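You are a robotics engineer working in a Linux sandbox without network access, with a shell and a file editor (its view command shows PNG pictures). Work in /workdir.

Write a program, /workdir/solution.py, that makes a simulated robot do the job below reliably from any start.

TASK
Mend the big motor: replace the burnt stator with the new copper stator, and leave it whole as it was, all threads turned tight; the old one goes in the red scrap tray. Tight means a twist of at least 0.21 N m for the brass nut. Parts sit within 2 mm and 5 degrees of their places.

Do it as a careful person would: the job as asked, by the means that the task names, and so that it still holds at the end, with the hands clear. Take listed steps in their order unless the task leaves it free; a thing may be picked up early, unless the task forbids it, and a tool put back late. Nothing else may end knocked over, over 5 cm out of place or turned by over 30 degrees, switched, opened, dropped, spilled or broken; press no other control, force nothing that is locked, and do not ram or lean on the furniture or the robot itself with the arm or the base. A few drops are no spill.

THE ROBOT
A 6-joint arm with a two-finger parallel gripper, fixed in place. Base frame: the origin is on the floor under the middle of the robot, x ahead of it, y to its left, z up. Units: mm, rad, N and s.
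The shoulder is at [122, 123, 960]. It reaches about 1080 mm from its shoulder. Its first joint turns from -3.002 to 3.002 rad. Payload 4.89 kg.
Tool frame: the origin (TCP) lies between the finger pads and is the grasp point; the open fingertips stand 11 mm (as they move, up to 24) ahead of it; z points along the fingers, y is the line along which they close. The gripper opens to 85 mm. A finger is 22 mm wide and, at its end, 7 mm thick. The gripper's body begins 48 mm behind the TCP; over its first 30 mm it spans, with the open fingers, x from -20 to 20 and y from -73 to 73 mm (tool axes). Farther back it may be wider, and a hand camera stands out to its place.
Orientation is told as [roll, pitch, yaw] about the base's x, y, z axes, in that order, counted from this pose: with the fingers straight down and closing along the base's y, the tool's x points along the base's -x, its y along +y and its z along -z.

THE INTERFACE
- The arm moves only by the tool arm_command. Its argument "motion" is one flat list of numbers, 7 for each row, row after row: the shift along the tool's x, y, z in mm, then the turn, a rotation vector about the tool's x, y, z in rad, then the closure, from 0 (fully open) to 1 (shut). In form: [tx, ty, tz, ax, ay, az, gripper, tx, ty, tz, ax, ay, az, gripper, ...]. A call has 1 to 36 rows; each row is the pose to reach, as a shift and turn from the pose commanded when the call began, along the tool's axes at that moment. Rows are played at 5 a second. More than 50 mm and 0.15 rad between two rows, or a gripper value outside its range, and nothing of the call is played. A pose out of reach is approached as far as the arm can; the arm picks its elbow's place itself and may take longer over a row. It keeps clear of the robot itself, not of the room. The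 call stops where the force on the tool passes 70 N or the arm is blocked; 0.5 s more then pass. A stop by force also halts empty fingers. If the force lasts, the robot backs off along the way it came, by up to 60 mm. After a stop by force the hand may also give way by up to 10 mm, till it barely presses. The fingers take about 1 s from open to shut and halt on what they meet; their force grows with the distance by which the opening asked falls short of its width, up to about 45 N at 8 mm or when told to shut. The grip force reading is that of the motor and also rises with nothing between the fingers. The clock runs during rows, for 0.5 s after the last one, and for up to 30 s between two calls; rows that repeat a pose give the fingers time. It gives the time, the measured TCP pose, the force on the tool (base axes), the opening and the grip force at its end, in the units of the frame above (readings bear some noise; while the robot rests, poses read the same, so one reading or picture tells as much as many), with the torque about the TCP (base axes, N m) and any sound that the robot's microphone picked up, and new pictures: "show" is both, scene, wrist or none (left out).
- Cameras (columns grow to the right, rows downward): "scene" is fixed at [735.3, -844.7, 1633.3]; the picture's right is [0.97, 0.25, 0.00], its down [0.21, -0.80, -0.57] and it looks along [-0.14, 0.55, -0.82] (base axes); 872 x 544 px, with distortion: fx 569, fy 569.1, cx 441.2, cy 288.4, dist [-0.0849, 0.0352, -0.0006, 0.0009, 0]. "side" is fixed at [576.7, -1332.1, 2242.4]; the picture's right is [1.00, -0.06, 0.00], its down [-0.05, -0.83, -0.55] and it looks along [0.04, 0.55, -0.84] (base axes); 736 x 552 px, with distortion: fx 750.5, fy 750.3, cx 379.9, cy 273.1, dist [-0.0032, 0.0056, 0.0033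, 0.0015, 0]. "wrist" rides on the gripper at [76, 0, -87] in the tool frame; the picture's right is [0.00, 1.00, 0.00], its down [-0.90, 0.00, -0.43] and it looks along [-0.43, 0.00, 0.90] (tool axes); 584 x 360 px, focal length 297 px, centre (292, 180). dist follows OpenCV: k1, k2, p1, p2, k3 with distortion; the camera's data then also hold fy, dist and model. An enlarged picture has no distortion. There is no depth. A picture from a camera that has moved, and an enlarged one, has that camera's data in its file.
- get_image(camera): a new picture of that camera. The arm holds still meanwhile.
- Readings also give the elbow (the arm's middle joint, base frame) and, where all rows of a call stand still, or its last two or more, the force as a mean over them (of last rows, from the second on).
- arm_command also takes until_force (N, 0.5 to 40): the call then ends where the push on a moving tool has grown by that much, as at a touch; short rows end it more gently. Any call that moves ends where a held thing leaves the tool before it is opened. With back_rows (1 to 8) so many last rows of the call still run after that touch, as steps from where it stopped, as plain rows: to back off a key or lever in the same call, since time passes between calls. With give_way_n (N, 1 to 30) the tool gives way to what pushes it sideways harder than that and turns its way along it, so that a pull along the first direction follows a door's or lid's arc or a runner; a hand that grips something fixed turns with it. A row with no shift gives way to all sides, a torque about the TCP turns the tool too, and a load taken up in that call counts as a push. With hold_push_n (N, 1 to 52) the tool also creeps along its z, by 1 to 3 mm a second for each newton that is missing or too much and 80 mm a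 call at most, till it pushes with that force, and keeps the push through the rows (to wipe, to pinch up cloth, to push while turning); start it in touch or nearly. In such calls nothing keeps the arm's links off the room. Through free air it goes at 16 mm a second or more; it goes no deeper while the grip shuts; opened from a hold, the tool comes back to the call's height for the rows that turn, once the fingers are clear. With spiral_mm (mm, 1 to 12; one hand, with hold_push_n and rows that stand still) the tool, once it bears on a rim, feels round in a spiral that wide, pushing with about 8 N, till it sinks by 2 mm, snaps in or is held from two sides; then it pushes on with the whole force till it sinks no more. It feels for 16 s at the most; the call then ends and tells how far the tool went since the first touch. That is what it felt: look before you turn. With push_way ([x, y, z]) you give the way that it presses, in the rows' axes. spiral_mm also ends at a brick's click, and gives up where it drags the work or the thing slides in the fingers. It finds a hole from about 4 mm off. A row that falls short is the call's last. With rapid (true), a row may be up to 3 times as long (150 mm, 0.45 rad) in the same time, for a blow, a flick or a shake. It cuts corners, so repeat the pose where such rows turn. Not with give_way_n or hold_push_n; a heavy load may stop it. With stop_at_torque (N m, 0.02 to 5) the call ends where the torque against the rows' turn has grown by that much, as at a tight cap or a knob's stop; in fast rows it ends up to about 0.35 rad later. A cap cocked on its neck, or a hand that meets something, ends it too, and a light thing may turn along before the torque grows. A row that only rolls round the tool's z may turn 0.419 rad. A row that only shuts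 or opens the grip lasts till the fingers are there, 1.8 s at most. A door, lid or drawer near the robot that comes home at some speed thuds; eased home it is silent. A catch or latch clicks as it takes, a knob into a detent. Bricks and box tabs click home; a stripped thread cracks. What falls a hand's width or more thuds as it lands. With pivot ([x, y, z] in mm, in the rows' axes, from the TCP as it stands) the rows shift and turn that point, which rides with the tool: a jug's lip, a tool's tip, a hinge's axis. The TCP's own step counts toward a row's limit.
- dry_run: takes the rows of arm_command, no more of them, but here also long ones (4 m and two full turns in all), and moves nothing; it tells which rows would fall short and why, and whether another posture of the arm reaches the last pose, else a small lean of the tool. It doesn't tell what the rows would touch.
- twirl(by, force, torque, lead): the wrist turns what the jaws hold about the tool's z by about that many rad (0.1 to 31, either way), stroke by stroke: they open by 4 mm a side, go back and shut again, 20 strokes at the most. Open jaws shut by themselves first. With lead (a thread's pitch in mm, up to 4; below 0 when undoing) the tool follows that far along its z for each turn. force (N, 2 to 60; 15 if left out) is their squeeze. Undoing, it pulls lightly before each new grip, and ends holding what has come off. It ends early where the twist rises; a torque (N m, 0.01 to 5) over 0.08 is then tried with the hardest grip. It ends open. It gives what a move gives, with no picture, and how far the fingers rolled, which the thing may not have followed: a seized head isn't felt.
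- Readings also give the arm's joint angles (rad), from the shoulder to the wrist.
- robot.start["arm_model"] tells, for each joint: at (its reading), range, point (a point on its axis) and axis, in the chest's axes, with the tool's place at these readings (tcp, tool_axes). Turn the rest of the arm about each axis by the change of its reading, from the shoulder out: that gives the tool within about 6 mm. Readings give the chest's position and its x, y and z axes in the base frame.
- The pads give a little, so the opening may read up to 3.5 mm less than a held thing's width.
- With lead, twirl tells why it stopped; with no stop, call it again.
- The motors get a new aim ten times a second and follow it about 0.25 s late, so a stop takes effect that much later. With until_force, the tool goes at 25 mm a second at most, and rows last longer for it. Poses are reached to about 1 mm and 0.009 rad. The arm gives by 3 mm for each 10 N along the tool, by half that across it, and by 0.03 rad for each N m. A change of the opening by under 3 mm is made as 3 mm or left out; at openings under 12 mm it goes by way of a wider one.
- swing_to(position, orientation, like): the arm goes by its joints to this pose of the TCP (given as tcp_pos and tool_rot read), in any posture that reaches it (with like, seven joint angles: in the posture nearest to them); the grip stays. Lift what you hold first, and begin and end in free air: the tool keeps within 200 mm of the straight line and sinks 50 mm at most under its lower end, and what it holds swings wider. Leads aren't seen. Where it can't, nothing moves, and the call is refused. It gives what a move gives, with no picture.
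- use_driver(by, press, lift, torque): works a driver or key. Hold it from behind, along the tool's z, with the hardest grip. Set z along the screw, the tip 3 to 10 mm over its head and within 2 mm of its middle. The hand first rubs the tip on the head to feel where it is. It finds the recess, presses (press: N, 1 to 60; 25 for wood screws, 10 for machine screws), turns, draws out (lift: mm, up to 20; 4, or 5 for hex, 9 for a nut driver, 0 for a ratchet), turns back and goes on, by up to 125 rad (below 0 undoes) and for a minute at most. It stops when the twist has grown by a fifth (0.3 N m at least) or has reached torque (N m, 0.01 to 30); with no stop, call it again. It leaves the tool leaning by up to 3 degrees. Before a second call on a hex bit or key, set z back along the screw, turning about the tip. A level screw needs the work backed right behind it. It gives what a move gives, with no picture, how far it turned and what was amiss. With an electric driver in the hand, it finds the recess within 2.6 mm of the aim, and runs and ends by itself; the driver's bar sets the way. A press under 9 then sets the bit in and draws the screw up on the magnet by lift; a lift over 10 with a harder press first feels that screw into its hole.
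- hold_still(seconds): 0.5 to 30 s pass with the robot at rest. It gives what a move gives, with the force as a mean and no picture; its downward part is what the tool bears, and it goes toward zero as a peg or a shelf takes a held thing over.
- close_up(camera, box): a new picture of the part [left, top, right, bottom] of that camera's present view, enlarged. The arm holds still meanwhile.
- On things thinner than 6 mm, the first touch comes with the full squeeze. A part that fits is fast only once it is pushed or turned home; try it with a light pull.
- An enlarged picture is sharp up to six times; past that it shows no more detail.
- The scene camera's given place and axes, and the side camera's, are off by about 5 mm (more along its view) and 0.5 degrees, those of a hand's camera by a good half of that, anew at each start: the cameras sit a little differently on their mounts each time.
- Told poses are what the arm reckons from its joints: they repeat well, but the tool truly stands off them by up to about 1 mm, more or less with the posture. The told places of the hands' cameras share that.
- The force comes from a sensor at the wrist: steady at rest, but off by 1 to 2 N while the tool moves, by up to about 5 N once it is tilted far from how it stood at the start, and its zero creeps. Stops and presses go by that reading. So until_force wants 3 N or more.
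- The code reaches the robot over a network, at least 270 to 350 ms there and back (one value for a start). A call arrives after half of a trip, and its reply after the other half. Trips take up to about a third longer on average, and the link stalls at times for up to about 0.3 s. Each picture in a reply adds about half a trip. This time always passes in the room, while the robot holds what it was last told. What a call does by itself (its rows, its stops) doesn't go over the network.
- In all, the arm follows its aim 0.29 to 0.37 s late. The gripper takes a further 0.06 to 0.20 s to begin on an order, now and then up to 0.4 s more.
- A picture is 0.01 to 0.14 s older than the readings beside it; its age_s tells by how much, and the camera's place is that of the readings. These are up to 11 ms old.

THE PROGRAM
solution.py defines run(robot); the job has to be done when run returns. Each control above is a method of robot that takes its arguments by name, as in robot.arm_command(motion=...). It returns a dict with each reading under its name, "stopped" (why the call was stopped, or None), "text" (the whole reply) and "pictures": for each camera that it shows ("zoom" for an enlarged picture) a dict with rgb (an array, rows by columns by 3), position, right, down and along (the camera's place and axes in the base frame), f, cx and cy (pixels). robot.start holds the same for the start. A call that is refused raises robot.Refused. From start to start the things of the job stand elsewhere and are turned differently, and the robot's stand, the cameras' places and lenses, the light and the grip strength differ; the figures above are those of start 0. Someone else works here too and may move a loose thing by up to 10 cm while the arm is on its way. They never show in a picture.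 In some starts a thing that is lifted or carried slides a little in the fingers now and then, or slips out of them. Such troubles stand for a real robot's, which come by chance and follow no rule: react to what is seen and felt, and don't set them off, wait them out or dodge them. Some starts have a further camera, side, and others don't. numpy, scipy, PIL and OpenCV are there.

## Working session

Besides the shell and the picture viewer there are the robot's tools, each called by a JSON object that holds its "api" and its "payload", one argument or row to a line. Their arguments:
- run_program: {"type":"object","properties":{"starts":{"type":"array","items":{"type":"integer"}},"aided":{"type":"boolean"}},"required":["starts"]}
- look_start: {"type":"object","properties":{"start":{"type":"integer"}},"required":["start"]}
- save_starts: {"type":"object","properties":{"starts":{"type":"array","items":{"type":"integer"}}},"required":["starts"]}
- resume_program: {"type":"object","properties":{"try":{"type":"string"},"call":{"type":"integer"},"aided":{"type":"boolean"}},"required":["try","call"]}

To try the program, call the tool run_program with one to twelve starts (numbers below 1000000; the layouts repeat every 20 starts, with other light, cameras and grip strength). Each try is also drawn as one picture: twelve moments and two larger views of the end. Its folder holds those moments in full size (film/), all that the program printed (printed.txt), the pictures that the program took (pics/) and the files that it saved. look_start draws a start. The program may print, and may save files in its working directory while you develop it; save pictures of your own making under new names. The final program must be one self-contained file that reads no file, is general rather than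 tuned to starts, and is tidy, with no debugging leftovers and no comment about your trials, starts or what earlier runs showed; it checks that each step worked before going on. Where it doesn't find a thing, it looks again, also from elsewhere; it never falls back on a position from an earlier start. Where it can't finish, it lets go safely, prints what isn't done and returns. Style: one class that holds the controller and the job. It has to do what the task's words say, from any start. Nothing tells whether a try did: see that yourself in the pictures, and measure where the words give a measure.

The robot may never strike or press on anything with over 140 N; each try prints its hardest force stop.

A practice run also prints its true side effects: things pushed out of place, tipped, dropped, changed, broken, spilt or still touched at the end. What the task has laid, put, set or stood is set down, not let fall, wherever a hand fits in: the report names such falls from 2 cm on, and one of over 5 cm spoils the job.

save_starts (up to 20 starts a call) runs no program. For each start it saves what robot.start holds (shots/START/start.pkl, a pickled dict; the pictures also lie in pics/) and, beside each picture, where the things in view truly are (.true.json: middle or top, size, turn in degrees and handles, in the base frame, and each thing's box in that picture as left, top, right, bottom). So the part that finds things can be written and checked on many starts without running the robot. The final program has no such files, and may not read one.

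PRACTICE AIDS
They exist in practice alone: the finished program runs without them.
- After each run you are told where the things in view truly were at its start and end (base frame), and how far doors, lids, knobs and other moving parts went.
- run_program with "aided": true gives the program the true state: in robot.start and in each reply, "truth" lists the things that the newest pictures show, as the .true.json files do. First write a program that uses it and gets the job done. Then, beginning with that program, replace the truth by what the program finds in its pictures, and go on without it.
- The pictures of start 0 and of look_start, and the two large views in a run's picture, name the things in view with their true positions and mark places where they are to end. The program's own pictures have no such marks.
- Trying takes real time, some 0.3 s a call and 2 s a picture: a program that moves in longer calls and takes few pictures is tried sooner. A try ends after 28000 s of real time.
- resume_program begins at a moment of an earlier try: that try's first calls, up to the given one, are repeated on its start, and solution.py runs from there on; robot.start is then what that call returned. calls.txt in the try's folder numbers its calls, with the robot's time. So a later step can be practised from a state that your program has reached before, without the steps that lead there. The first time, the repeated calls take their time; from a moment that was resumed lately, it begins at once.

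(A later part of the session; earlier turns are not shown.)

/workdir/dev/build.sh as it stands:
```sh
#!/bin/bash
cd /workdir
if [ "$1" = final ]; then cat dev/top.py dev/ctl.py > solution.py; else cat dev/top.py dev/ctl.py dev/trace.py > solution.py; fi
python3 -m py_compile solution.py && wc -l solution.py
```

```bash
cd /workdir && cat dev/ctl.py
```

```text
class MotorRepair:
    """The controller and the job. A step that finds something amiss raises RuntimeError."""

    def __init__(self, robot):
        self.robot = robot
        self.closure = 0.0
        self.held = None
        self.grip = None  # the held part's top centre and axis in the tool frame
        self.note(robot.start)
        eye = make_view(robot.start["pictures"]["wrist"])
        self.eye_offset = self.rotation.T @ (eye.origin - self.position)
        self.eye_axes = self.rotation.T @ eye.axes

        self.nut = make_part("nut", 30, 15, 12.5, SHAFT_TOP, NUT_RINGS, BRASS)
        self.bell = make_part("bell", 50, 31, 22, 70.5, BELL_RINGS, DARK)
        self.burnt = make_part("burnt stator", 41, 22, 17, 61, STATOR_RINGS, DARK)
        self.copper = make_part("copper stator", 41, 22, 17, 61, STATOR_RINGS, COPPER)
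        self.parts = (self.nut, self.bell, self.burnt, self.copper)

        self.foot = None  # where the motor's axis meets the bench
        self.frame = None  # the motor's axes: to the right, toward the card, up
        self.card = None
        self.tray = None
        self.spots = []

    # Moving

    def note(self, reading):
        """Take in the arm's readings. The commanded pose (aim) starts anew from the measured one."""
        self.reading = reading
        self.position = np.array(reading["tcp_pos"], float)
        self.rotation = Rotation.from_euler("xyz", reading["tool_rot"]).as_matrix() @ FINGERS_DOWN
        self.wrist = reading["joint angles"][-1]
        self.aim, self.aim_rotation = self.position, self.rotation

    def play(self, shift, swing, count, hold=0, **guard):
        """Shift and turn the tool along its own axes; True if the guard ended the move."""
        aim = self.aim + self.aim_rotation @ shift, self.aim_rotation @ turn(swing)
        shares = np.minimum(np.arange(1, count + hold + 1) / count, 1.0)
        rows = [[*share * shift, *share * swing, self.closure] for share in shares]
        self.note(self.robot.arm_command(motion=np.ravel(rows).tolist(), **guard))
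        stopped, fell_short = self.reading["stopped"], "out of reach" in self.reading["text"]
        if not stopped and not fell_short:
            self.aim, self.aim_rotation = aim
        if self.held and not self.fingers_on(self.held):
            part, self.held = self.held, None
            raise RuntimeError(f"the {part.name} slipped out of the fingers")
        if fell_short or stopped and not guard:
            raise RuntimeError(f"a move ended early ({stopped or 'out of reach'})")
        return bool(stopped)

    def roll(self, angle, pitch=0.0, **guard):
        """Turn about the tool's z (clockwise from above if positive), following a thread."""
        return self.play(UP * pitch * angle / (2 * np.pi), UP * angle, int(abs(angle) / 0.35) + 1, **guard)

    def move(self, position, rotation=None, step=30.0, **guard):
        """Go straight to a pose. A large roll comes first, the way that the wrist has room for."""
        rotation = self.aim_rotation if rotation is None else rotation
        relative = self.aim_rotation.T @ rotation
        angle = np.arctan2(relative[1, 0] - relative[0, 1], relative[0, 0] + relative[1, 1])
        angle = wrap(self.wrist + angle) - self.wrist
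        if abs(angle) > 1.5:
            self.roll(angle)
        shift = self.aim_rotation.T @ (position - self.aim)
        swing = Rotation.from_matrix(self.aim_rotation.T @ rotation).as_rotvec()
        count = int(max(np.linalg.norm(shift) / step, np.linalg.norm(swing) / 0.13)) + 1
        return self.play(shift, swing, min(count, 35), hold=1, **guard)

    def rise(self, height=TRAVEL):
        if self.aim[2] < self.foot[2] + height - 1:
            self.move(at_height(self.aim, self.foot[2] + height), step=18)

    def travel(self, position, rotation):
        """Go up, over and down to a pose, feeling the way over the last stretch."""
        if apart(position, self.aim) > 8 or np.abs(rotation - self.aim_rotation).max() > 0.1:
            self.rise()
            self.move(at_height(position, max(position[2], self.foot[2] + TRAVEL)), rotation)
        if self.aim[2] > position[2] + 50:
            self.move(position + 25 * UP, rotation, step=18)
        if np.linalg.norm(position - self.aim) > 0.1 and self.move(position, rotation, step=6, until_force=8):
            raise RuntimeError("something is in the way")

    def set_opening(self, opening):
        self.closure = float(np.clip(1 - opening / 85, 0, 1))
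        self.play(np.zeros(3), np.zeros(3), 1, hold=3)

    def fingers_on(self, part):
        return abs(self.reading["gripper_width"] - part.width) < 4

    def squeeze(self, part):
        self.set_opening(0)
        if not self.fingers_on(part):
            raise RuntimeError(f"the fingers missed the {part.name}")

    def facing(self, angle=0.0):
        """Fingers down with the camera looking toward the card, or turned from that."""
        right, back, _ = self.frame.T
        return turn(angle * UP) @ np.column_stack([-back, -right, -UP])

    def go_to_lookout(self, lookout, extra_height=0.0):
        """Go to a pose that overlooks the bench, or as near to it as the arm reaches."""
        position = self.foot + self.frame @ lookout[:3] + extra_height * UP
        rotation = self.facing(lookout[3])
        for _ in range(10):
            if self.reaches(position, rotation):
                break
            position = position - 25 * unit(at_height(position, 0))
        self.rise()
        self.move(position, rotation)

    # Planning

    def clearance(self, points, part):
        """The least distance from the points to the card, the motor, the tray and other parts."""
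        solids = [(self.foot + height * UP, half, radius) for height, half, radius in MOTOR_SOLIDS]
        solids += [(other.top, 0, other.width / 2) for other in self.parts
                   if other is not part and other.top is not None]
        if self.tray is not None:
            solids += [(self.tray + self.frame @ [x * TRAY_HALF, y * TRAY_HALF, TRAY_RIM],
                        np.abs([y, x]) * TRAY_HALF, 5) for x, y in ((1, 0), (-1, 0), (0, 1), (0, -1))]
        line, inward = self.card
        gaps = [(line - points) @ (np.cos(CARD_LEAN) * inward - np.sin(CARD_LEAN) * UP) - 4]
        for top, half, radius in solids:
            local = (points - top) @ self.frame
            beside = np.linalg.norm(np.maximum(np.abs(local[:, :2]) - half, 0), axis=1) - radius
            gaps.append(np.maximum(beside, local[:, 2]))
        return np.min(gaps)

    def reaches(self, position, rotation):
        """Whether the arm gets to a pose and to the way up from it; the roll plays no part."""
        swing = Rotation.from_matrix(aligning(UP, self.aim_rotation.T @ rotation[:, 2])).as_rotvec()
        margin = 4 * unit(at_height(position, 0))
        rows = [[*self.aim_rotation.T @ (place + margin - self.aim), *swing, self.closure]
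                for place in (at_height(position, self.foot[2] + TRAVEL), position)]
        return "fall short" not in self.robot.dry_run(motion=np.ravel(rows).tolist())["text"]

    def plan(self, part, top, axis, grips):
        """The roomiest, most upright pose in reach that has the part in one of these grips."""
        outline, options = hand_outline(part.width + 20), []
        for (offset, held_axis), angle in product(grips, np.arange(-12, 12) * np.pi / 12):
            facing = self.facing(angle)
            rotation = aligning(UP, axis) @ aligning(facing @ held_axis, UP) @ facing
            position = top - rotation @ offset
            room = self.clearance(position + outline @ rotation.T, part)
            wrist_has_room = facing[:2, 0] @ unit(top[:2]) < 0.85
            if room > 0.5 and wrist_has_room:
                cost = 3 * abs(angle) + 25 * tilt_of(-rotation[:, 2]) - min(room, 12)
                options.append((cost, position, rotation))
        too_far = np.inf
        for _, position, rotation in sorted(options, key=lambda option: option[0]):
            stretch = apart(position - 240 * rotation[:, 2], UP)
            if stretch < too_far - 10:
                if self.reaches(position, rotation):
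                    return position, rotation
                too_far = stretch
        return None

    # Seeing

    def view_of(self, camera, picture):
        view = make_view(picture)
        if camera == "wrist":
            view.origin = self.position + self.rotation @ self.eye_offset
            view.axes = self.rotation @ self.eye_axes
        return view

    def look(self, camera="wrist"):
        return self.view_of(camera, self.robot.get_image(camera=camera)["pictures"][camera])

    def zoom(self, point, radius, camera="wrist"):
        whole = self.view_of(camera, self.robot.start["pictures"][camera])
        size = np.array(whole.rgb.shape[1::-1])
        pixels = radius * whole.focal[0] / np.linalg.norm(point - whole.origin)
        half = size * np.clip(pixels / size[1], 1 / 12, 1 / 2)
        middle = np.clip(project(whole, point), half, size - half)
        box = np.rint([*middle - half, *middle + half]).astype(int).tolist()
        return self.view_of(camera, self.robot.close_up(camera=camera, box=box)["pictures"]["zoom"])

    def on_shaft(self, part, top):
        return apart(top, self.foot) < 3 and part.seat - 5 < top[2] - self.foot[2] < SHAFT_TOP + part.height

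    def measure(self, part, guess, axis=UP, reach=10):
        """The part's top centre and axis from a close-up of the guessed place, or None."""
        view = self.zoom(guess, part.width / 2 + reach)
        face = None
        if part is not self.nut and self.on_shaft(part, guess):
            hub = (part.rings[1][0], (-0.8, 1))  # the shaft hides the bore and the hub's far edge
            face = find_face(view, [hub], guess, UP, 4, may_tilt=False)
        if not face or not self.on_shaft(part, face[0]):
            face = find_face(view, part.rings, guess, axis, reach)
        if face and part.rings is STATOR_RINGS:
            red, _, blue = sample(view, view.rgb, face[0] + 14 * circle(face[1], 60)[None])[0].T
            if (np.median(red - blue) > 35) != (part is self.copper):
                return None
        return face

    def sighted(self, part, guess, axis=UP, reach=10):
        """Measure a part that the hand does not hold, and remember where it is."""
        face = self.measure(part, guess, axis, reach)
        if face:
            part.top, part.axis = face[0], (face[1] if tilt_of(face[1]) > 0.06 else UP)
        return bool(face)

    def search(self, part):
        """Look the bench over from one lookout after another until the part is seen."""
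        part.top = None
        for lookout in LOOKOUTS:
            self.go_to_lookout(lookout)
            guesses = [self.foot + part.seat * UP] + part_guesses(self.look(), part, self.foot)
            if any(self.sighted(part, guess, reach=20) for guess in guesses):
                return
        raise RuntimeError(f"the {part.name} is not in sight")

    def set_frame(self, back):
        self.frame = np.column_stack([np.cross(back, UP), back, UP])

    def find_motor(self):
        """Guess the motor's place from afar, then confirm its nut with the hand's camera."""
        views = [self.look(camera) for camera in self.robot.start["pictures"]]
        for view in views:
            for guess in motor_guesses(view, USUAL_BENCH)[:2]:
                self.foot = guess - SHAFT_TOP * UP
                self.set_frame(card_side(views, self.foot, plate_angle(view, self.foot)))
                self.rise(330)
                self.go_to_lookout(LOOKOUTS[0], extra_height=50)
                for near in motor_guesses(self.look(), USUAL_BENCH)[:1] + [guess]:
                    face = self.measure(self.nut, near, reach=25)
                    if face and tilt_of(face[1]) < 0.2:
                        self.foot = face[0] - SHAFT_TOP * UP
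                        return
        self.move(self.aim + 30 * UP, turn(-0.8 * UP) @ self.aim_rotation)
        raise RuntimeError("the motor is not in sight")

    def touch_nut(self):
        """Centre the hand over the nut and feel the height of its top."""
        self.travel(self.foot + (SHAFT_TOP + 70) * UP, self.facing())
        if not self.sighted(self.nut, self.foot + SHAFT_TOP * UP):
            raise RuntimeError("the nut is not on the motor")
        self.set_opening(0)
        contact = self.nut.top + fingertip(0) * UP
        self.travel(contact + 12 * UP, self.facing())
        if not self.move(contact - 10 * UP, step=2, until_force=4):
            raise RuntimeError("the fingers did not meet the nut")
        self.foot = at_height(contact, self.position[2] - fingertip(0) - SHAFT_TOP)
        self.rise()
        self.set_opening(85)

    def calibrate(self):
        """Fit the motor's axis and the camera's true mount to views of the nut from all round."""
        self.touch_nut()
        top, sightings = self.foot + SHAFT_TOP * UP, []
        for *offset, angle in CALIBRATION:
            self.move(top + self.frame @ offset, self.facing(angle))
            face = self.measure(self.nut, top)
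            if face:
                seen = self.rotation.T @ (face[0] - self.position) - self.eye_offset
                sightings.append((self.position, self.rotation, seen))
        if len(sightings) < len(CALIBRATION) - 2:
            raise RuntimeError("the nut shows too poorly to calibrate on")

        def misfit(x):
            errors = []
            for position, rotation, seen in sightings:
                ray = rotation @ turn(x[3:6] / 100) @ seen
                error = position + rotation @ (self.eye_offset + x[:3]) + ray - top - [*x[6:], 0]
                errors.append(10 * (error - 0.8 * unit(ray) * (error @ unit(ray))))
            return np.concatenate(errors + [x[:3] / 3, x[3:6] * 2])

        fit = least_squares(misfit, np.zeros(8), loss="soft_l1")
        if np.median(np.abs(fit.fun)) > 3:
            raise RuntimeError("the views of the nut disagree")
        self.eye_offset = self.eye_offset + fit.x[:3]
        self.eye_axes = turn(fit.x[3:6] / 100) @ self.eye_axes
        self.foot = self.foot + [*fit.x[6:], 0]
        for part in (self.nut, self.bell, self.burnt):
            part.top, part.axis = self.foot + part.seat * UP, UP

    def survey(self):
        """Find the card, the tray and the bare parts of the bench."""
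        self.go_to_lookout(LOOKOUTS[0])
        view = self.look()
        back = self.frame[:, 1]
        skew = wrap(4 * (plate_angle(view, self.foot) - np.arctan2(back[1], back[0]))) / 4
        self.set_frame(turn(skew * UP) @ back)
        self.card = card_foot(view, self.foot, self.frame[:, 1])
        self.spots = bare_spots(view, self.foot)
        self.tray = tray_middle(view, self.foot)
        for lookout in LOOKOUTS[1:]:
            if self.tray is None:
                self.go_to_lookout(lookout)
                self.tray = tray_middle(self.look(), self.foot)
        if self.tray is None:
            raise RuntimeError("the scrap tray is not in sight")

    # Handling

    def approach(self, part):
        """Bring the open fingers round the part, following it if it has been moved."""
        for _ in range(TRIES):
            if part.top is None:
                self.search(part)
            expected = part.top
            pose = self.plan(part, part.top, part.axis, [grip_on(part, lean) for lean in LEANS])
            if pose is None:
                part.top = None
                raise RuntimeError(f"the hand cannot get at the {part.name}")
            position, rotation = pose
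            self.set_opening(part.width + 20)
            for height in (HOVER, 0):
                self.travel(position + part.top - expected + height * UP, rotation)
                if not self.sighted(part, part.top, part.axis):
                    part.top = None
                if part.top is None or np.linalg.norm(part.top - expected) > 4:
                    break
            else:
                return
        raise RuntimeError(f"the {part.name} does not stay in sight")

    def pick(self, part):
        self.approach(part)
        if part is self.nut and self.on_shaft(part, part.top):
            self.unscrew()
        else:
            self.squeeze(part)
        self.grip = (self.rotation.T @ (part.top - self.position), self.rotation.T @ part.axis)
        self.held, part.top = part, None
        self.rise()

    def held_face(self):
        return self.position + self.rotation @ self.grip[0], self.rotation @ self.grip[1]

    def steer(self, top):
        """Bring the held part upright with its top at this point, however it sits in the fingers."""
        for _ in range(TRIES):
            face = self.measure(self.held, *self.held_face())
            if face is None:
                raise RuntimeError(f"the {self.held.name} does not show in the fingers")
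            self.grip = (self.rotation.T @ (face[0] - self.position), self.rotation.T @ face[1])
            axis = self.aim_rotation @ self.grip[1]
            rotation = self.aim_rotation if tilt_of(axis) < 0.02 else aligning(axis, UP) @ self.aim_rotation
            self.move(top - rotation @ self.grip[0], rotation, step=5)
            if tilt_of(axis) < 0.05 and apart(face[0], top) < 2.5:
                return
        raise RuntimeError(f"the {self.held.name} does not line up")

    def carry(self, top):
        pose = self.plan(self.held, top, UP, [self.grip])
        if pose is None:
            raise RuntimeError(f"there is no room to put the {self.held.name}")
        self.travel(*pose)
        self.steer(top)

    def lower(self, level):
        """Lower the held part till it touches; True if its top is then at this level."""
        drop = self.held_face()[0][2] - level + 4
        touched = self.move(self.aim - drop * UP, step=2, until_force=6)
        return touched and abs(self.held_face()[0][2] - level) < 2.5

    def release(self):
        """Open the fingers, draw back and see that the part stays as it was put."""
        part, (top, _) = self.held, self.held_face()
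        self.held = None
        self.set_opening(part.width + 16)
        self.move(self.aim + HOVER * UP, step=10)
        if not self.sighted(part, top) or tilt_of(part.axis) > 0:
            raise RuntimeError(f"the {part.name} did not stay as it was put")

    def put_down(self, ground):
        top = ground + self.held.height * UP
        self.carry(top + 14 * UP)
        if not self.lower(top[2]):
            raise RuntimeError(f"the {self.held.name} met something on its way down")
        self.release()

    def park(self):
        part = self.held
        taken = [other.top for other in self.parts if other.top is not None]
        for spot in self.spots:
            top = spot + part.height * UP
            if (all(apart(spot, place) > 80 for place in taken) and self.reaches(top, self.facing())
                    and self.plan(part, top, UP, [self.grip])):
                return self.put_down(spot)
        raise RuntimeError(f"there is no room to park the {part.name}")

    def scrap(self):
        """Set the held part down in the middle of the tray."""
        part = self.held
        for _ in range(TRIES):
            self.travel(self.tray + 150 * UP, self.facing())
            expected, self.tray = self.tray, tray_middle(self.look(), self.tray)
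            if self.tray is None:
                raise RuntimeError("the scrap tray is gone from its place")
            if apart(self.tray, expected) < 12:
                break
        self.put_down(self.tray + TRAY_FLOOR * UP)
        view = self.look()
        floor = part.top - part.height * UP + 32 * circle(UP, 60)[None]
        if sample(view, tinted(view, RED), floor).mean() < 0.5:
            raise RuntimeError(f"the {part.name} is not in the tray")

    def mount(self):
        """Slide the held part down the shaft to its seat; the nut stops where its thread begins."""
        part = self.held
        level = self.foot[2] + (THREAD_START if part is self.nut else part.seat)
        for _ in range(3):
            self.carry(self.foot + (SHAFT_TOP + part.height + 12) * UP)
            if self.lower(level):
                self.release()
                if not self.on_shaft(part, part.top) or abs(part.top[2] - level) > 2:
                    raise RuntimeError(f"the {part.name} is not on its seat")
                return
        raise RuntimeError(f"the {part.name} does not go down the shaft")

    def take_to(self, part, place):
        """Pick a part up and place it. One that takes a leaning hand is fetched nearer first."""
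        self.pick(part)
        if place != self.park and tilt_of(-self.grip[1]) > 0.15:
            self.park()
            self.pick(part)
        place()

    # The nut

    def place_on_nut(self, wrist):
        """With open fingers, roll the wrist to this angle and centre the hand on the nut."""
        self.set_opening(self.nut.width + 12)
        self.roll(wrist - self.wrist)
        rotation = aligning(self.aim_rotation[:, 2], -UP) @ self.aim_rotation
        self.move(self.nut.top - rotation @ grip_on(self.nut, 0)[0], rotation, step=5)

    def turn_nut(self, angle, **guard):
        """Turn the gripped nut along its thread; True if the guard ended the turn."""
        before = self.wrist
        stopped = self.roll(angle, PITCH, **guard)
        height = self.nut.top[2] - self.foot[2] - PITCH * (self.wrist - before) / (2 * np.pi)
        self.nut.top = self.foot + np.clip(height, SHAFT_TOP, THREAD_START) * UP
        return stopped

    def unscrew(self):
        """Undo the nut stroke by stroke until a light pull lifts it."""
        self.nut.top = at_height(self.foot, self.nut.top[2])
        for _ in range(12):
            self.place_on_nut(STROKE)
            self.squeeze(self.nut)
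            self.turn_nut(-2 * STROKE)
            if not self.move(self.aim + 5 * UP, step=1, until_force=5):
                self.nut.top = self.nut.top + 5 * UP
                return
        raise RuntimeError("the nut does not come off")

    def screw_down(self):
        """Run the nut down its thread until it bears on the bell."""
        self.nut.top = at_height(self.foot, self.nut.top[2])
        for _ in range(12):
            self.place_on_nut(-STROKE)
            self.squeeze(self.nut)
            self.move(self.aim - UP)
            if self.turn_nut(2 * STROKE, stop_at_torque=0.15):
                return
        raise RuntimeError("the nut's thread does not take")

    def tighten(self):
        """Twist the nut in rising steps; the pads may slip in the last, but the first must hold."""
        reached = []
        for twist in TWISTS:
            self.place_on_nut(0.0)
            self.note(self.robot.twirl(by=1.5, force=20, torque=twist, lead=PITCH))
            reached.append("rose to the torque" in (self.reading["stopped"] or ""))
        self.set_opening(self.nut.width + 12)
        if not any(reached):
            raise RuntimeError("the nut does not get tight")

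    def fasten(self):
        nut = self.nut
        if nut.top is None or not self.on_shaft(nut, nut.top):
            self.take_to(nut, self.mount)
        self.approach(nut)
        if not self.on_shaft(nut, nut.top):
            raise RuntimeError("the nut has left the shaft")
        self.screw_down()
        self.tighten()
        self.move(self.aim + 20 * UP)
        self.move(self.foot + (SHAFT_TOP + HOVER) * UP, self.facing())
        if not self.sighted(nut, nut.top) or abs(nut.top[2] - self.foot[2] - SHAFT_TOP) > 1.5:
            self.take_to(nut, self.park)
            raise RuntimeError("the nut went tight before it was down")

    # The job

    def let_go(self):
        """Set down whatever is held, open the fingers and draw back."""
        if self.held:
            try:
                self.park()
            except RuntimeError:
                if self.held:
                    self.held = None
                    self.move(at_height(self.aim, self.foot[2]), step=4, until_force=6)
        self.set_opening(self.reading["gripper_width"] + 16)
        if self.foot is not None:
            self.rise()

    def persist(self, step, *arguments):
        """Do a step; after a setback let go, look round afresh and do it again."""
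        for attempt in range(TRIES):
            try:
                if attempt and self.spots:
                    self.survey()
                return step(*arguments)
            except (RuntimeError, self.robot.Refused) as trouble:
                print(f"Setback: {trouble}.")
                self.let_go()
        raise RuntimeError("too many setbacks")

    def work(self):
        steps = [
            ("find the motor", self.find_motor),
            ("measure the motor", self.calibrate),
            ("look the bench over", self.survey),
            ("find the copper stator", self.search, self.copper),
            ("take the nut off", self.take_to, self.nut, self.park),
            ("take the bell off", self.take_to, self.bell, self.park),
            ("scrap the burnt stator", self.take_to, self.burnt, self.scrap),
            ("fit the copper stator", self.take_to, self.copper, self.mount),
            ("fit the bell", self.take_to, self.bell, self.mount),
            ("fit and tighten the nut", self.fasten),
            ("draw the hand clear", self.go_to_lookout, LOOKOUTS[0]),
        ]
        for done, (_, step, *arguments) in enumerate(steps):
            try:
                self.persist(step, *arguments)
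            except (RuntimeError, self.robot.Refused) as trouble:
                print(f"Stopped: {trouble}. Not done: {'; '.join(name for name, *_ in steps[done:])}.")
                return
        print("The motor has its copper stator, the nut is tight and the burnt stator is in the tray.")


def run(robot):
    MotorRepair(robot).work()
```

```bash
cd /workdir && dev/build.sh final && cat dev/trace.py dev/drop.py && ls runs | tail -12
```

```text
885 solution.py


# ---- development trace (not part of the final program) ----
import time as _time, pickle as _pickle, traceback as _tb
_log=open('log.txt','w'); _depth=[0]; _truth={}; _n=[0]; _q=[0]
np.set_printoptions(precision=2,suppress=True,linewidth=200)
def _w(*a): print(' '*_depth[0],*a,file=_log,flush=True)
def _f(x):
    if isinstance(x,SimpleNamespace): return getattr(x,'name','view')
    if isinstance(x,np.ndarray): return str(np.round(x,2)) if x.ndim==1 else 'R'
    if isinstance(x,(tuple,list)): return '('+','.join(_f(y) for y in x[:3])+')'
    if callable(x): return x.__name__
    if isinstance(x,float): return '%.2f'%x
    return str(x)
_TN={'nut':'brass nut','bell':'large motor bell','burnt stator':'burnt stator','copper stator':'copper stator'}
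class _Robot:
    def __init__(s,r): s._r=r; s.start=r.start; s.Refused=r.Refused
    def __getattr__(s,k):
        f=getattr(s._r,k)
        def g(**kw):
            rep=f(**kw)
            for t in rep.get('truth',[]) or []:
                if 'centre' in t: _truth[t['name']]=t
            if k=='twirl': _w('twirl',kw['torque'],rep['stopped'],rep.get('fingers rolled'))
            if k=='arm_command':
                if rep['stopped'] and 'changed by as much' not in rep['stopped']: _w('!STOP',rep['clock'],rep['stopped'][:160],rep['gripper_width'])
                for l in rep['text'].split('\n'):
                    if 'sound' in l or 'heard' in l or 'out of reach' in l: _w('!TEXT',l[:160])
            return rep
        return g
_fr=fit_rings
def fit_rings(*a):
    r=_fr(*a); _q[0]=max(_q[0],r[0]); return r
def _wrap(name):
    f=getattr(MotorRepair,name)
    def g(s,*a,**k):
        head=name+'('+', '.join(_f(x) for x in a)+')'
        leaf=name in('measure','lower','plan','turn_nut','squeeze','twist','reaches')
        if not leaf: _w('%.0f'%s.reading['clock'],head)
        _depth[0]+=1; _q[0]=0
        try: r=f(s,*a,**k)
        except RuntimeError as e:
            _depth[0]-=1; _w('!RAISE',name,e); raise
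        _depth[0]-=1; x=''
        if name=='measure':
            t=_truth.get(_TN[a[0].name]); x='q %.2f'%_q[0]
            if r: x+=' tilt %.1f'%np.degrees(tilt_of(r[1]))
            if t: x+=' true %s tilt %s yaw %s'%(t['centre'],t['tilt'],t['yaw'])
            _pickle.dump(dict(view=s._view,part=a[0].name,args=a[1:],result=r,truth=dict(_truth)),open('z_%03d.pkl'%_n[0],'wb')); x+=' z%d'%_n[0]; _n[0]+=1
            _w('%.0f'%s.reading['clock'],'measure',a[0].name,_f(a[1]),'->',_f(r[0]) if r else '!None',x); return r
        if name=='plan' and r: x='lean %.0f yaw %.0f'%(np.degrees(tilt_of(-r[1][:,2])),np.degrees(np.arctan2(-r[1][0,1],r[1][1,1])))
        if name=='plan': head='plan '+a[0].name
        if name=='lower': x='top %s F %s'%(_f(s.held_face()[0]),s.reading['contact_force'])
        if name in('turn_nut','squeeze'): x='w %s gf %s F %s T %s j6 %.2f z %.1f'%(s.reading['gripper_width'],s.reading['grasp_force'],s.reading['contact_force'],s.reading['wrist_torque'][2],s.wrist,s.position[2])
        if name in('calibrate','touch_nut','find_motor'): x='foot %s eye %s'%(_f(s.foot),_f(s.eye_offset))
        if name=='survey': x='tray %s card %s spots %d'%(_f(s.tray),_f((s.card[0]-s.foot)@s.card[1]),len(s.spots))
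        if name=='twist': print('%.2f'%r,end=' ',file=_log); return r
        if leaf or x: _w('%.0f'%s.reading['clock'],head if leaf else name,'->',_f(r),x)
        return r
    g.__name__=name; setattr(MotorRepair,name,g)
for _m in 'measure lower plan turn_nut squeeze calibrate touch_nut find_motor survey search approach pick carry release park scrap mount unscrew screw_down tighten let_go'.split(): _wrap(_m)
_pl=MotorRepair.play; _ef=open('err.txt','w')
def _play(s,shift,swing,count,hold=0,**g):
    r=_pl(s,shift,swing,count,hold,**g)
    print(s.reading['clock'],np.linalg.norm(shift),np.linalg.norm(swing),int(r),np.linalg.norm(s.reading['contact_force']),*(s.position-s.aim),*Rotation.from_matrix(s.rotation@s.aim_rotation.T).as_rotvec(),file=_ef,flush=True); return r
MotorRepair.play=_play
_vo=MotorRepair.view_of
def _view_of(s,c,p):
    v=_vo(s,c,p); s._view=SimpleNamespace(**{**vars(v),'rgb':p['rgb']}); return v
MotorRepair.view_of=_view_of
_lk=MotorRepair.look
def _look(s,c='wrist'):
    v=_lk(s,c); _pickle.dump(dict(view=s._view,truth=dict(_truth),foot=s.foot),open('f_%03d.pkl'%_n[0],'wb')); _w('look',c,'f%d'%_n[0]); _n[0]+=1; return v
MotorRepair.look=_look
def run(robot):
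    try: MotorRepair(_Robot(robot)).work()
    except Exception:
        _w(_tb.format_exc()); print(_tb.format_exc()[-600:])


# ---- practice drops ----
_rng=np.random.default_rng(); _done=set(); _carry=MotorRepair.carry; _first=_rng.integers(0,4); _cnt=[0]
def _drop_carry(s,top):
    key=(s.held.name,apart(top,s.foot)<5)
    if key not in _done:
        _done.add(key); _cnt[0]+=1
        if _cnt[0]>_first:
            part=s.held; away=unit(at_height((s.aim if key[1] else top)-s.foot,0)); r=_rng.uniform(3,60)
            s.rise(); s.move(s.foot+TRAVEL*UP+away*r,s.facing()); s.held=None
            s.set_opening(part.width+6); s.robot.hold_still(seconds=2); s.set_opening(85); s.move(s.aim+100*UP-60*s.frame[:,1]); s.look('scene'); s.look()
            t=_truth[_TN[part.name]]; print('DROP',part.name,'r %.0f'%r,np.round((np.array(t['centre'])-s.foot)@s.frame),'tilt',t['tilt'])
            raise RuntimeError('practice drop')
    return _carry(s,top)
MotorRepair.carry=_drop_carry
_let=MotorRepair.let_go; _sb=[0]
_search=MotorRepair.search
def _search2(s,p):
    try: return _search(s,p)
    except RuntimeError: print('NOT FOUND'); raise SystemExit
MotorRepair.search=_search2
MotorRepair.fasten=lambda s: s.take_to(s.nut,s.mount)
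def print(*a,_p=print,**k):
    if 'file' in k or not str(a[0]).startswith('Setback: practice'): _p(*a,**k)
def run(robot):
    try: MotorRepair(_Robot(robot)).work()
    except SystemExit: pass
    except Exception:
        _w(_tb.format_exc()); print(_tb.format_exc()[-600:])
020_start6
020_start7
021_start23
021_start24
021_start25
021_start28
021_start29
021_start30
021_start31
021_start32
021_start33
021_start34
```

{"api": "run_program", "payload": {
  "starts": [101,103,104,105,108,109,110,111,112,114]
}}

```text
start 101: the program ran to its end; ended at 602 s after 303 calls; force stops 0; side effects: none; picture: runs/022_start101/film.png
truly, at the start (base frame, mm): copper stator middle [862.0, -586.0, 751.0], turned 5.0 degrees; large motor bell middle [750.0, -438.0, 795.0], turned -45.0 degrees; brass nut middle [750.0, -438.0, 818.0], turned -45.0 degrees; burnt stator middle [750.0, -438.0, 790.0], turned -45.0 degrees; red scrap tray top [636.0, -311.0, 744.0], turned -45.0 degrees; red scrap tray middle [636.0, -311.0, 752.0], turned -45.0 degrees
truly, at the end (base frame, mm): copper stator middle [749.0, -439.0, 790.0], turned 65.0 degrees; large motor bell middle [750.0, -438.0, 795.0], turned -49.0 degrees; brass nut middle [750.0, -438.0, 818.0], turned -53.0 degrees; burnt stator middle [637.0, -311.0, 755.0], turned -45.0 degrees; red scrap tray top [636.0, -311.0, 744.0], turned -45.0 degrees; red banana plug middle [957.0, -681.0, 746.0], turned -45.0 degrees; red scrap tray middle [636.0, -311.0, 752.0], turned -45.0 degrees; leaflet middle [925.0, -303.0, 873.0], turned -45.0 degrees; red test lead middle [922.0, -760.0, 743.0]; red banana plug middle [1001.0, -725.0, 746.0], turned -45.0 degrees; black banana plug middle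 [1037.0, -762.0, 746.0], turned -45.0 degrees
The motor has its copper stator, the nut is tight and the burnt stator is in the tray.

start 103: the program ran to its end; ended at 570 s after 274 calls; force stops 0; side effects: none; picture: runs/022_start103/film.png
truly, at the start (base frame, mm): copper stator middle [619.0, -471.0, 751.0], turned -126.0 degrees; large motor bell middle [643.0, -332.0, 795.0], turned -45.0 degrees; brass nut middle [643.0, -332.0, 818.0], turned -45.0 degrees; burnt stator middle [643.0, -332.0, 790.0], turned -45.0 degrees; red scrap tray top [530.0, -205.0, 744.0], turned -45.0 degrees; red scrap tray middle [530.0, -205.0, 752.0], turned -45.0 degrees
truly, at the end (base frame, mm): copper stator middle [644.0, -332.0, 790.0], turned -126.0 degrees; large motor bell middle [643.0, -332.0, 795.0], turned -49.0 degrees; brass nut middle [643.0, -332.0, 818.0], turned -53.0 degrees; burnt stator middle [530.0, -204.0, 755.0], turned -45.0 degrees; red scrap tray top [530.0, -205.0, 744.0], turned -45.0 degrees; leaflet middle [758.0, -185.0, 873.0], turned -46.0 degrees; red banana plug middle [851.0, -575.0, 746.0], turned -45.0 degrees; red scrap tray middle [530.0, -205.0, 752.0], turned -45.0 degrees; red test lead middle [816.0, -654.0, 743.0]; red banana plug middle [894.0, -619.0, 746.0], turned -45.0 degrees
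The motor has its copper stator, the nut is tight and the burnt stator is in the tray.

start 104: the program ran to its end; ended at 581 s after 273 calls; force stops 0; side effects: none; picture: runs/022_start104/film.png
truly, at the start (base frame, mm): copper stator middle [494.0, -495.0, 751.0], turned 38.0 degrees; large motor bell middle [608.0, -368.0, 795.0], turned -45.0 degrees; brass nut middle [608.0, -368.0, 818.0], turned -45.0 degrees; burnt stator middle [608.0, -368.0, 790.0], turned -45.0 degrees; red scrap tray top [495.0, -240.0, 744.0], turned -45.0 degrees; leaflet middle [762.0, -222.0, 873.0], turned -40.0 degrees; red scrap tray middle [495.0, -240.0, 752.0], turned -45.0 degrees
truly, at the end (base frame, mm): copper stator middle [608.0, -368.0, 790.0], turned 38.0 degrees; large motor bell middle [608.0, -368.0, 795.0], turned -50.0 degrees; brass nut middle [608.0, -368.0, 818.0], turned -48.0 degrees; burnt stator middle [495.0, -240.0, 755.0], turned -45.0 degrees; red scrap tray top [495.0, -240.0, 744.0], turned -45.0 degrees; red banana plug middle [815.0, -610.0, 746.0], turned -45.0 degrees; red scrap tray middle [495.0, -240.0, 752.0], turned -45.0 degrees; leaflet middle [762.0, -222.0, 873.0], turned -40.0 degrees; red test lead middle [781.0, -689.0, 743.0]; red banana plug middle [859.0, -654.0, 746.0], turned -45.0 degrees
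The motor has its copper stator, the nut is tight and the burnt stator is in the tray.

start 105: the program ran to its end; ended at 551 s after 274 calls; force stops 0; side effects: none; picture: runs/022_start105/film.png
truly, at the start (base frame, mm): copper stator middle [613.0, -427.0, 751.0], turned -105.0 degrees; large motor bell middle [679.0, -297.0, 795.0], turned -45.0 degrees; brass nut middle [679.0, -297.0, 818.0], turned -45.0 degrees; burnt stator middle [679.0, -297.0, 790.0], turned -45.0 degrees; red scrap tray top [566.0, -170.0, 744.0], turned -45.0 degrees; red scrap tray middle [566.0, -170.0, 752.0], turned -45.0 degrees
truly, at the end (base frame, mm): copper stator middle [679.0, -297.0, 790.0], turned -105.0 degrees; large motor bell middle [679.0, -297.0, 795.0], turned -50.0 degrees; brass nut middle [679.0, -297.0, 818.0], turned -59.0 degrees; burnt stator middle [565.0, -171.0, 755.0], turned -45.0 degrees; red scrap tray top [566.0, -170.0, 744.0], turned -45.0 degrees; red banana plug middle [886.0, -540.0, 746.0], turned -45.0 degrees; red scrap tray middle [566.0, -170.0, 752.0], turned -45.0 degrees; leaflet middle [829.0, -148.0, 873.0], turned -49.0 degrees; red test lead middle [852.0, -618.0, 743.0]; red banana plug middle [930.0, -583.0, 746.0], turned -45.0 degrees; black banana plug middle [967.0, -620.0, 746.0], turned -45.0 degrees
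The motor has its copper stator, the nut is tight and the burnt stator is in the tray.

start 108: the program ran to its end; ended at 602 s after 299 calls; force stops 0; side effects: none; picture: runs/022_start108/film.png
truly, at the start (base frame, mm): copper stator middle [721.0, -547.0, 751.0], turned 60.0 degrees; large motor bell middle [643.0, -474.0, 795.0], turned -45.0 degrees; brass nut middle [643.0, -474.0, 818.0], turned -45.0 degrees; burnt stator middle [643.0, -474.0, 790.0], turned -45.0 degrees; red scrap tray top [530.0, -346.0, 744.0], turned -45.0 degrees; red scrap tray middle [530.0, -346.0, 752.0], turned -45.0 degrees; door lever middle [573.0, 94.0, 1021.0], turned to -0.0 degrees (shut 0.0, open 40.0); leaflet middle [814.0, -339.0, 873.0], turned -49.0 degrees
truly, at the end (base frame, mm): copper stator middle [643.0, -474.0, 790.0], turned 60.0 degrees; large motor bell middle [643.0, -474.0, 795.0], turned -34.0 degrees; brass nut middle [643.0, -474.0, 818.0], turned -59.0 degrees; burnt stator middle [530.0, -346.0, 755.0], turned -49.0 degrees; red scrap tray top [530.0, -347.0, 744.0], turned -45.0 degrees; red banana plug middle [851.0, -716.0, 746.0], turned -45.0 degrees; red test lead middle [816.0, -795.0, 743.0]; leaflet middle [814.0, -339.0, 873.0], turned -49.0 degrees; red scrap tray middle [530.0, -347.0, 752.0], turned -45.0 degrees; red banana plug middle [894.0, -760.0, 746.0], turned -45.0 degrees; black banana plug middle [931.0, -797.0, 746.0], turned -45.0 degrees
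truly, parts that move: door lever turns from 0 (shut) to 40 (open) degrees: -0 at the start, -0 to -0 on the way, -0 at the end
Setback: the bell slipped out of the fingers.
The motor has its copper stator, the nut is tight and the burnt stator is in the tray.

start 109: the program ran to its end; ended at 647 s after 321 calls; force stops 0; side effects: none; picture: runs/022_start109/film.png
truly, at the start (base frame, mm): copper stator middle [672.0, -552.0, 751.0], turned 124.0 degrees; large motor bell middle [608.0, -438.0, 795.0], turned -45.0 degrees; brass nut middle [608.0, -438.0, 818.0], turned -45.0 degrees; burnt stator middle [608.0, -438.0, 790.0], turned -45.0 degrees; red scrap tray top [495.0, -311.0, 744.0], turned -45.0 degrees; door lever middle [538.0, 130.0, 1021.0], turned to -0.0 degrees (shut 0.0, open 40.0); red scrap tray middle [495.0, -311.0, 752.0], turned -45.0 degrees; leaflet middle [804.0, -324.0, 873.0], turned -46.0 degrees
truly, at the end (base frame, mm): copper stator middle [608.0, -439.0, 790.0], turned 124.0 degrees; large motor bell middle [608.0, -438.0, 795.0], turned -56.0 degrees; brass nut middle [608.0, -438.0, 818.0], turned -92.0 degrees; burnt stator middle [494.0, -311.0, 755.0], turned -45.0 degrees; red scrap tray top [495.0, -311.0, 744.0], turned -45.0 degrees; red banana plug middle [815.0, -681.0, 746.0], turned -45.0 degrees; leaflet middle [804.0, -324.0, 873.0], turned -46.0 degrees; red test lead middle [781.0, -760.0, 743.0]; red scrap tray middle [495.0, -311.0, 752.0], turned -45.0 degrees; red banana plug middle [859.0, -725.0, 746.0], turned -45.0 degrees; black banana plug middle [896.0, -762.0, 746.0], turned -45.0 degrees
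truly, parts that move: door lever turns from 0 (shut) to 40 (open) degrees: -0 at the start, -0 to -0 on the way, -0 at the end
Setback: the nut slipped out of the fingers.
Setback: the bell slipped out of the fingers.
The motor has its copper stator, the nut is tight and the burnt stator is in the tray.

start 110: the program ran to its end; ended at 410 s after 238 calls; force stops 0; side effects: repair nut on the floor; picture: runs/022_start110/film.png
truly, at the start (base frame, mm): copper stator middle [736.0, -475.0, 751.0], turned 109.0 degrees; large motor bell middle [643.0, -403.0, 795.0], turned -45.0 degrees; brass nut middle [643.0, -403.0, 818.0], turned -45.0 degrees; burnt stator middle [643.0, -403.0, 790.0], turned -45.0 degrees; red scrap tray top [530.0, -276.0, 744.0], turned -45.0 degrees; red scrap tray middle [530.0, -276.0, 752.0], turned -45.0 degrees; door lever middle [573.0, 165.0, 1021.0], turned to -0.0 degrees (shut 0.0, open 40.0); leaflet middle [803.0, -262.0, 873.0], turned -44.0 degrees
truly, at the end (base frame, mm): copper stator middle [736.0, -475.0, 751.0], turned 109.0 degrees; large motor bell middle [643.0, -403.0, 795.0], turned -43.0 degrees; brass nut middle [-670.0, -2200.0, 7.0], turned -171.0 degrees; burnt stator middle [643.0, -403.0, 790.0], turned -45.0 degrees; red scrap tray top [530.0, -276.0, 744.0], turned -45.0 degrees; red scrap tray middle [530.0, -276.0, 752.0], turned -45.0 degrees; red banana plug middle [851.0, -646.0, 746.0], turned -45.0 degrees; leaflet middle [803.0, -262.0, 873.0], turned -44.0 degrees; red test lead middle [816.0, -724.0, 743.0]; red banana plug middle [894.0, -689.0, 746.0], turned -45.0 degrees
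truly, parts that move: door lever turns from 0 (shut) to 40 (open) degrees: -0 at the start, -0 to -0 on the way, -0 at the end
Setback: the nut slipped out of the fingers.
Setback: the nut is not in sight.
Setback: the nut is not in sight.
Setback: the nut is not in sight.
Setback: the nut is not in sight.
Stopped: too many setbacks. Not done: take the nut off; take the bell off; scrap the burnt stator; fit the copper stator; fit the bell; fit and tighten the nut; draw the hand clear.

start 111: the program ran to its end; ended at 590 s after 293 calls; force stops 0; side effects: none; picture: runs/022_start111/film.png
truly, at the start (base frame, mm): copper stator middle [663.0, -557.0, 751.0], turned 136.0 degrees; large motor bell middle [643.0, -403.0, 795.0], turned -45.0 degrees; brass nut middle [643.0, -403.0, 818.0], turned -45.0 degrees; burnt stator middle [643.0, -403.0, 790.0], turned -45.0 degrees; red scrap tray top [530.0, -276.0, 744.0], turned -45.0 degrees; red scrap tray middle [530.0, -276.0, 752.0], turned -45.0 degrees; leaflet middle [793.0, -255.0, 873.0], turned -47.0 degrees
truly, at the end (base frame, mm): copper stator middle [644.0, -403.0, 790.0], turned 136.0 degrees; large motor bell middle [643.0, -403.0, 795.0], turned -42.0 degrees; brass nut middle [643.0, -403.0, 818.0], turned -56.0 degrees; burnt stator middle [530.0, -275.0, 755.0], turned -45.0 degrees; red scrap tray top [530.0, -276.0, 744.0], turned -45.0 degrees; red banana plug middle [851.0, -646.0, 746.0], turned -45.0 degrees; leaflet middle [793.0, -255.0, 873.0], turned -47.0 degrees; red test lead middle [816.0, -724.0, 743.0]; red scrap tray middle [530.0, -276.0, 752.0], turned -45.0 degrees; red banana plug middle [894.0, -689.0, 746.0], turned -45.0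 degrees; black banana plug middle [931.0, -726.0, 746.0], turned -45.0 degrees
Setback: the nut slipped out of the fingers.
The motor has its copper stator, the nut is tight and the burnt stator is in the tray.

start 112: the program ran to its end; ended at 568 s after 275 calls; force stops 0; side effects: none; picture: runs/022_start112/film.png
truly, at the start (base frame, mm): copper stator middle [502.0, -552.0, 751.0], turned -100.0 degrees; large motor bell middle [573.0, -403.0, 795.0], turned -45.0 degrees; brass nut middle [573.0, -403.0, 818.0], turned -45.0 degrees; burnt stator middle [573.0, -403.0, 790.0], turned -45.0 degrees; red scrap tray top [460.0, -276.0, 744.0], turned -45.0 degrees; red scrap tray middle [460.0, -276.0, 752.0], turned -45.0 degrees; leaflet middle [764.0, -303.0, 873.0], turned -44.0 degrees; door lever middle [503.0, 165.0, 1021.0], turned to -0.0 degrees (shut 0.0, open 40.0)
truly, at the end (base frame, mm): copper stator middle [573.0, -403.0, 790.0], turned -99.0 degrees; large motor bell middle [573.0, -403.0, 795.0], turned -49.0 degrees; brass nut middle [573.0, -403.0, 818.0], turned -46.0 degrees; burnt stator middle [458.0, -275.0, 755.0], turned -45.0 degrees; red scrap tray top [460.0, -276.0, 744.0], turned -45.0 degrees; leaflet middle [764.0, -303.0, 873.0], turned -44.0 degrees; red banana plug middle [780.0, -646.0, 746.0], turned -45.0 degrees; red scrap tray middle [460.0, -276.0, 752.0], turned -45.0 degrees; red test lead middle [745.0, -724.0, 743.0]; red banana plug middle [824.0, -689.0, 746.0], turned -45.0 degrees
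truly, parts that move: door lever turns from 0 (shut) to 40 (open) degrees: -0 at the start, -0 to -0 on the way, -0 at the end
The motor has its copper stator, the nut is tight and the burnt stator is in the tray.

start 114: the program ran to its end; ended at 559 s after 274 calls; force stops 0; side effects: none; picture: runs/022_start114/film.png
truly, at the start (base frame, mm): copper stator middle [626.0, -590.0, 751.0], turned 29.0 degrees; large motor bell middle [679.0, -438.0, 795.0], turned -45.0 degrees; brass nut middle [679.0, -438.0, 818.0], turned -45.0 degrees; burnt stator middle [679.0, -438.0, 790.0], turned -45.0 degrees; red scrap tray top [566.0, -311.0, 744.0], turned -45.0 degrees; door lever middle [609.0, 130.0, 1021.0], turned to -0.0 degrees (shut 0.0, open 40.0); red scrap tray middle [566.0, -311.0, 752.0], turned -45.0 degrees; leaflet middle [830.0, -291.0, 873.0], turned -49.0 degrees
truly, at the end (base frame, mm): copper stator middle [679.0, -439.0, 790.0], turned 29.0 degrees; large motor bell middle [679.0, -438.0, 795.0], turned -50.0 degrees; brass nut middle [679.0, -438.0, 818.0], turned -45.0 degrees; burnt stator middle [565.0, -311.0, 755.0], turned -45.0 degrees; red scrap tray top [566.0, -311.0, 744.0], turned -45.0 degrees; red banana plug middle [886.0, -681.0, 746.0], turned -45.0 degrees; red scrap tray middle [566.0, -311.0, 752.0], turned -45.0 degrees; leaflet middle [830.0, -291.0, 873.0], turned -49.0 degrees; red test lead middle [852.0, -760.0, 743.0]; red banana plug middle [930.0, -725.0, 746.0], turned -45.0 degrees
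truly, parts that move: door lever turns from 0 (shut) to 40 (open) degrees: -0 at the start, -0 to -0 on the way, -0 at the end
The motor has its copper stator, the nut is tight and the burnt stator is in the tray.
```

```bash
cd /workdir && ls runs/022_start110 runs/022_start110/pics | head -40; wc -l runs/022_start110/calls.txt; sed -n 60,110p runs/022_start110/calls.txt | cut -c1-260
```

```text
runs/022_start110:
calls.txt
film
film.png
pics
printed.txt
solution.py

runs/022_start110/pics:
000_scene.json
000_scene.png
000_side.json
000_side.png
000_wrist.json
000_wrist.png
001_scene.json
001_scene.png
002_wrist.json
002_wrist.png
003_side.json
003_side.png
007_wrist.json
007_wrist.png
008_zoom.json
008_zoom.png
010_zoom.json
010_zoom.png
019_zoom.json
019_zoom.png
022_zoom.json
022_zoom.png
024_zoom.json
024_zoom.png
026_zoom.json
026_zoom.png
029_zoom.json
029_zoom.png
031_zoom.json
031_zoom.png
035_zoom.json
238 runs/022_start110/calls.txt
60 103.2 s arm_command
61 107.5 s arm_command
62 108.9 s arm_command
63 111.1 s arm_command
64 115.7 s arm_command
65 117.7 s arm_command
66 119.9 s arm_command
67 124.2 s arm_command
68 125.6 s arm_command
69 127.8 s arm_command
70 132.2 s arm_command
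71 134.0 s arm_command
72 136.2 s arm_command
73 140.6 s arm_command
74 141.9 s arm_command
75 144.1 s arm_command
76 148.5 s arm_command
77 150.3 s arm_command
78 152.5 s arm_command
79 156.9 s arm_command
80 158.2 s arm_command
81 160.6 s arm_command
82 165.0 s arm_command
83 166.8 s arm_command
84 168.9 s arm_command
85 173.3 s arm_command
86 174.7 s arm_command
87 176.9 s arm_command
88 181.3 s arm_command
89 183.5 s arm_command
90 185.0 s arm_command
91 185.4 s dry_run
92 185.7 s dry_run
93 186.1 s dry_run
94 188.5 s arm_command
95 190.6 s arm_command
96 191.1 s dry_run
97 193.6 s arm_command
98 194.0 s get_image
99 194.8 s dry_run
100 196.1 s arm_command
101 196.5 s get_image
102 197.0 s close_up
103 199.1 s dry_run
104 201.3 s arm_command
105 201.7 s get_image
106 202.2 s close_up
107 204.2 s close_up
108 206.3 s close_up
109 208.3 s dry_run
110 210.7 s arm_command
```

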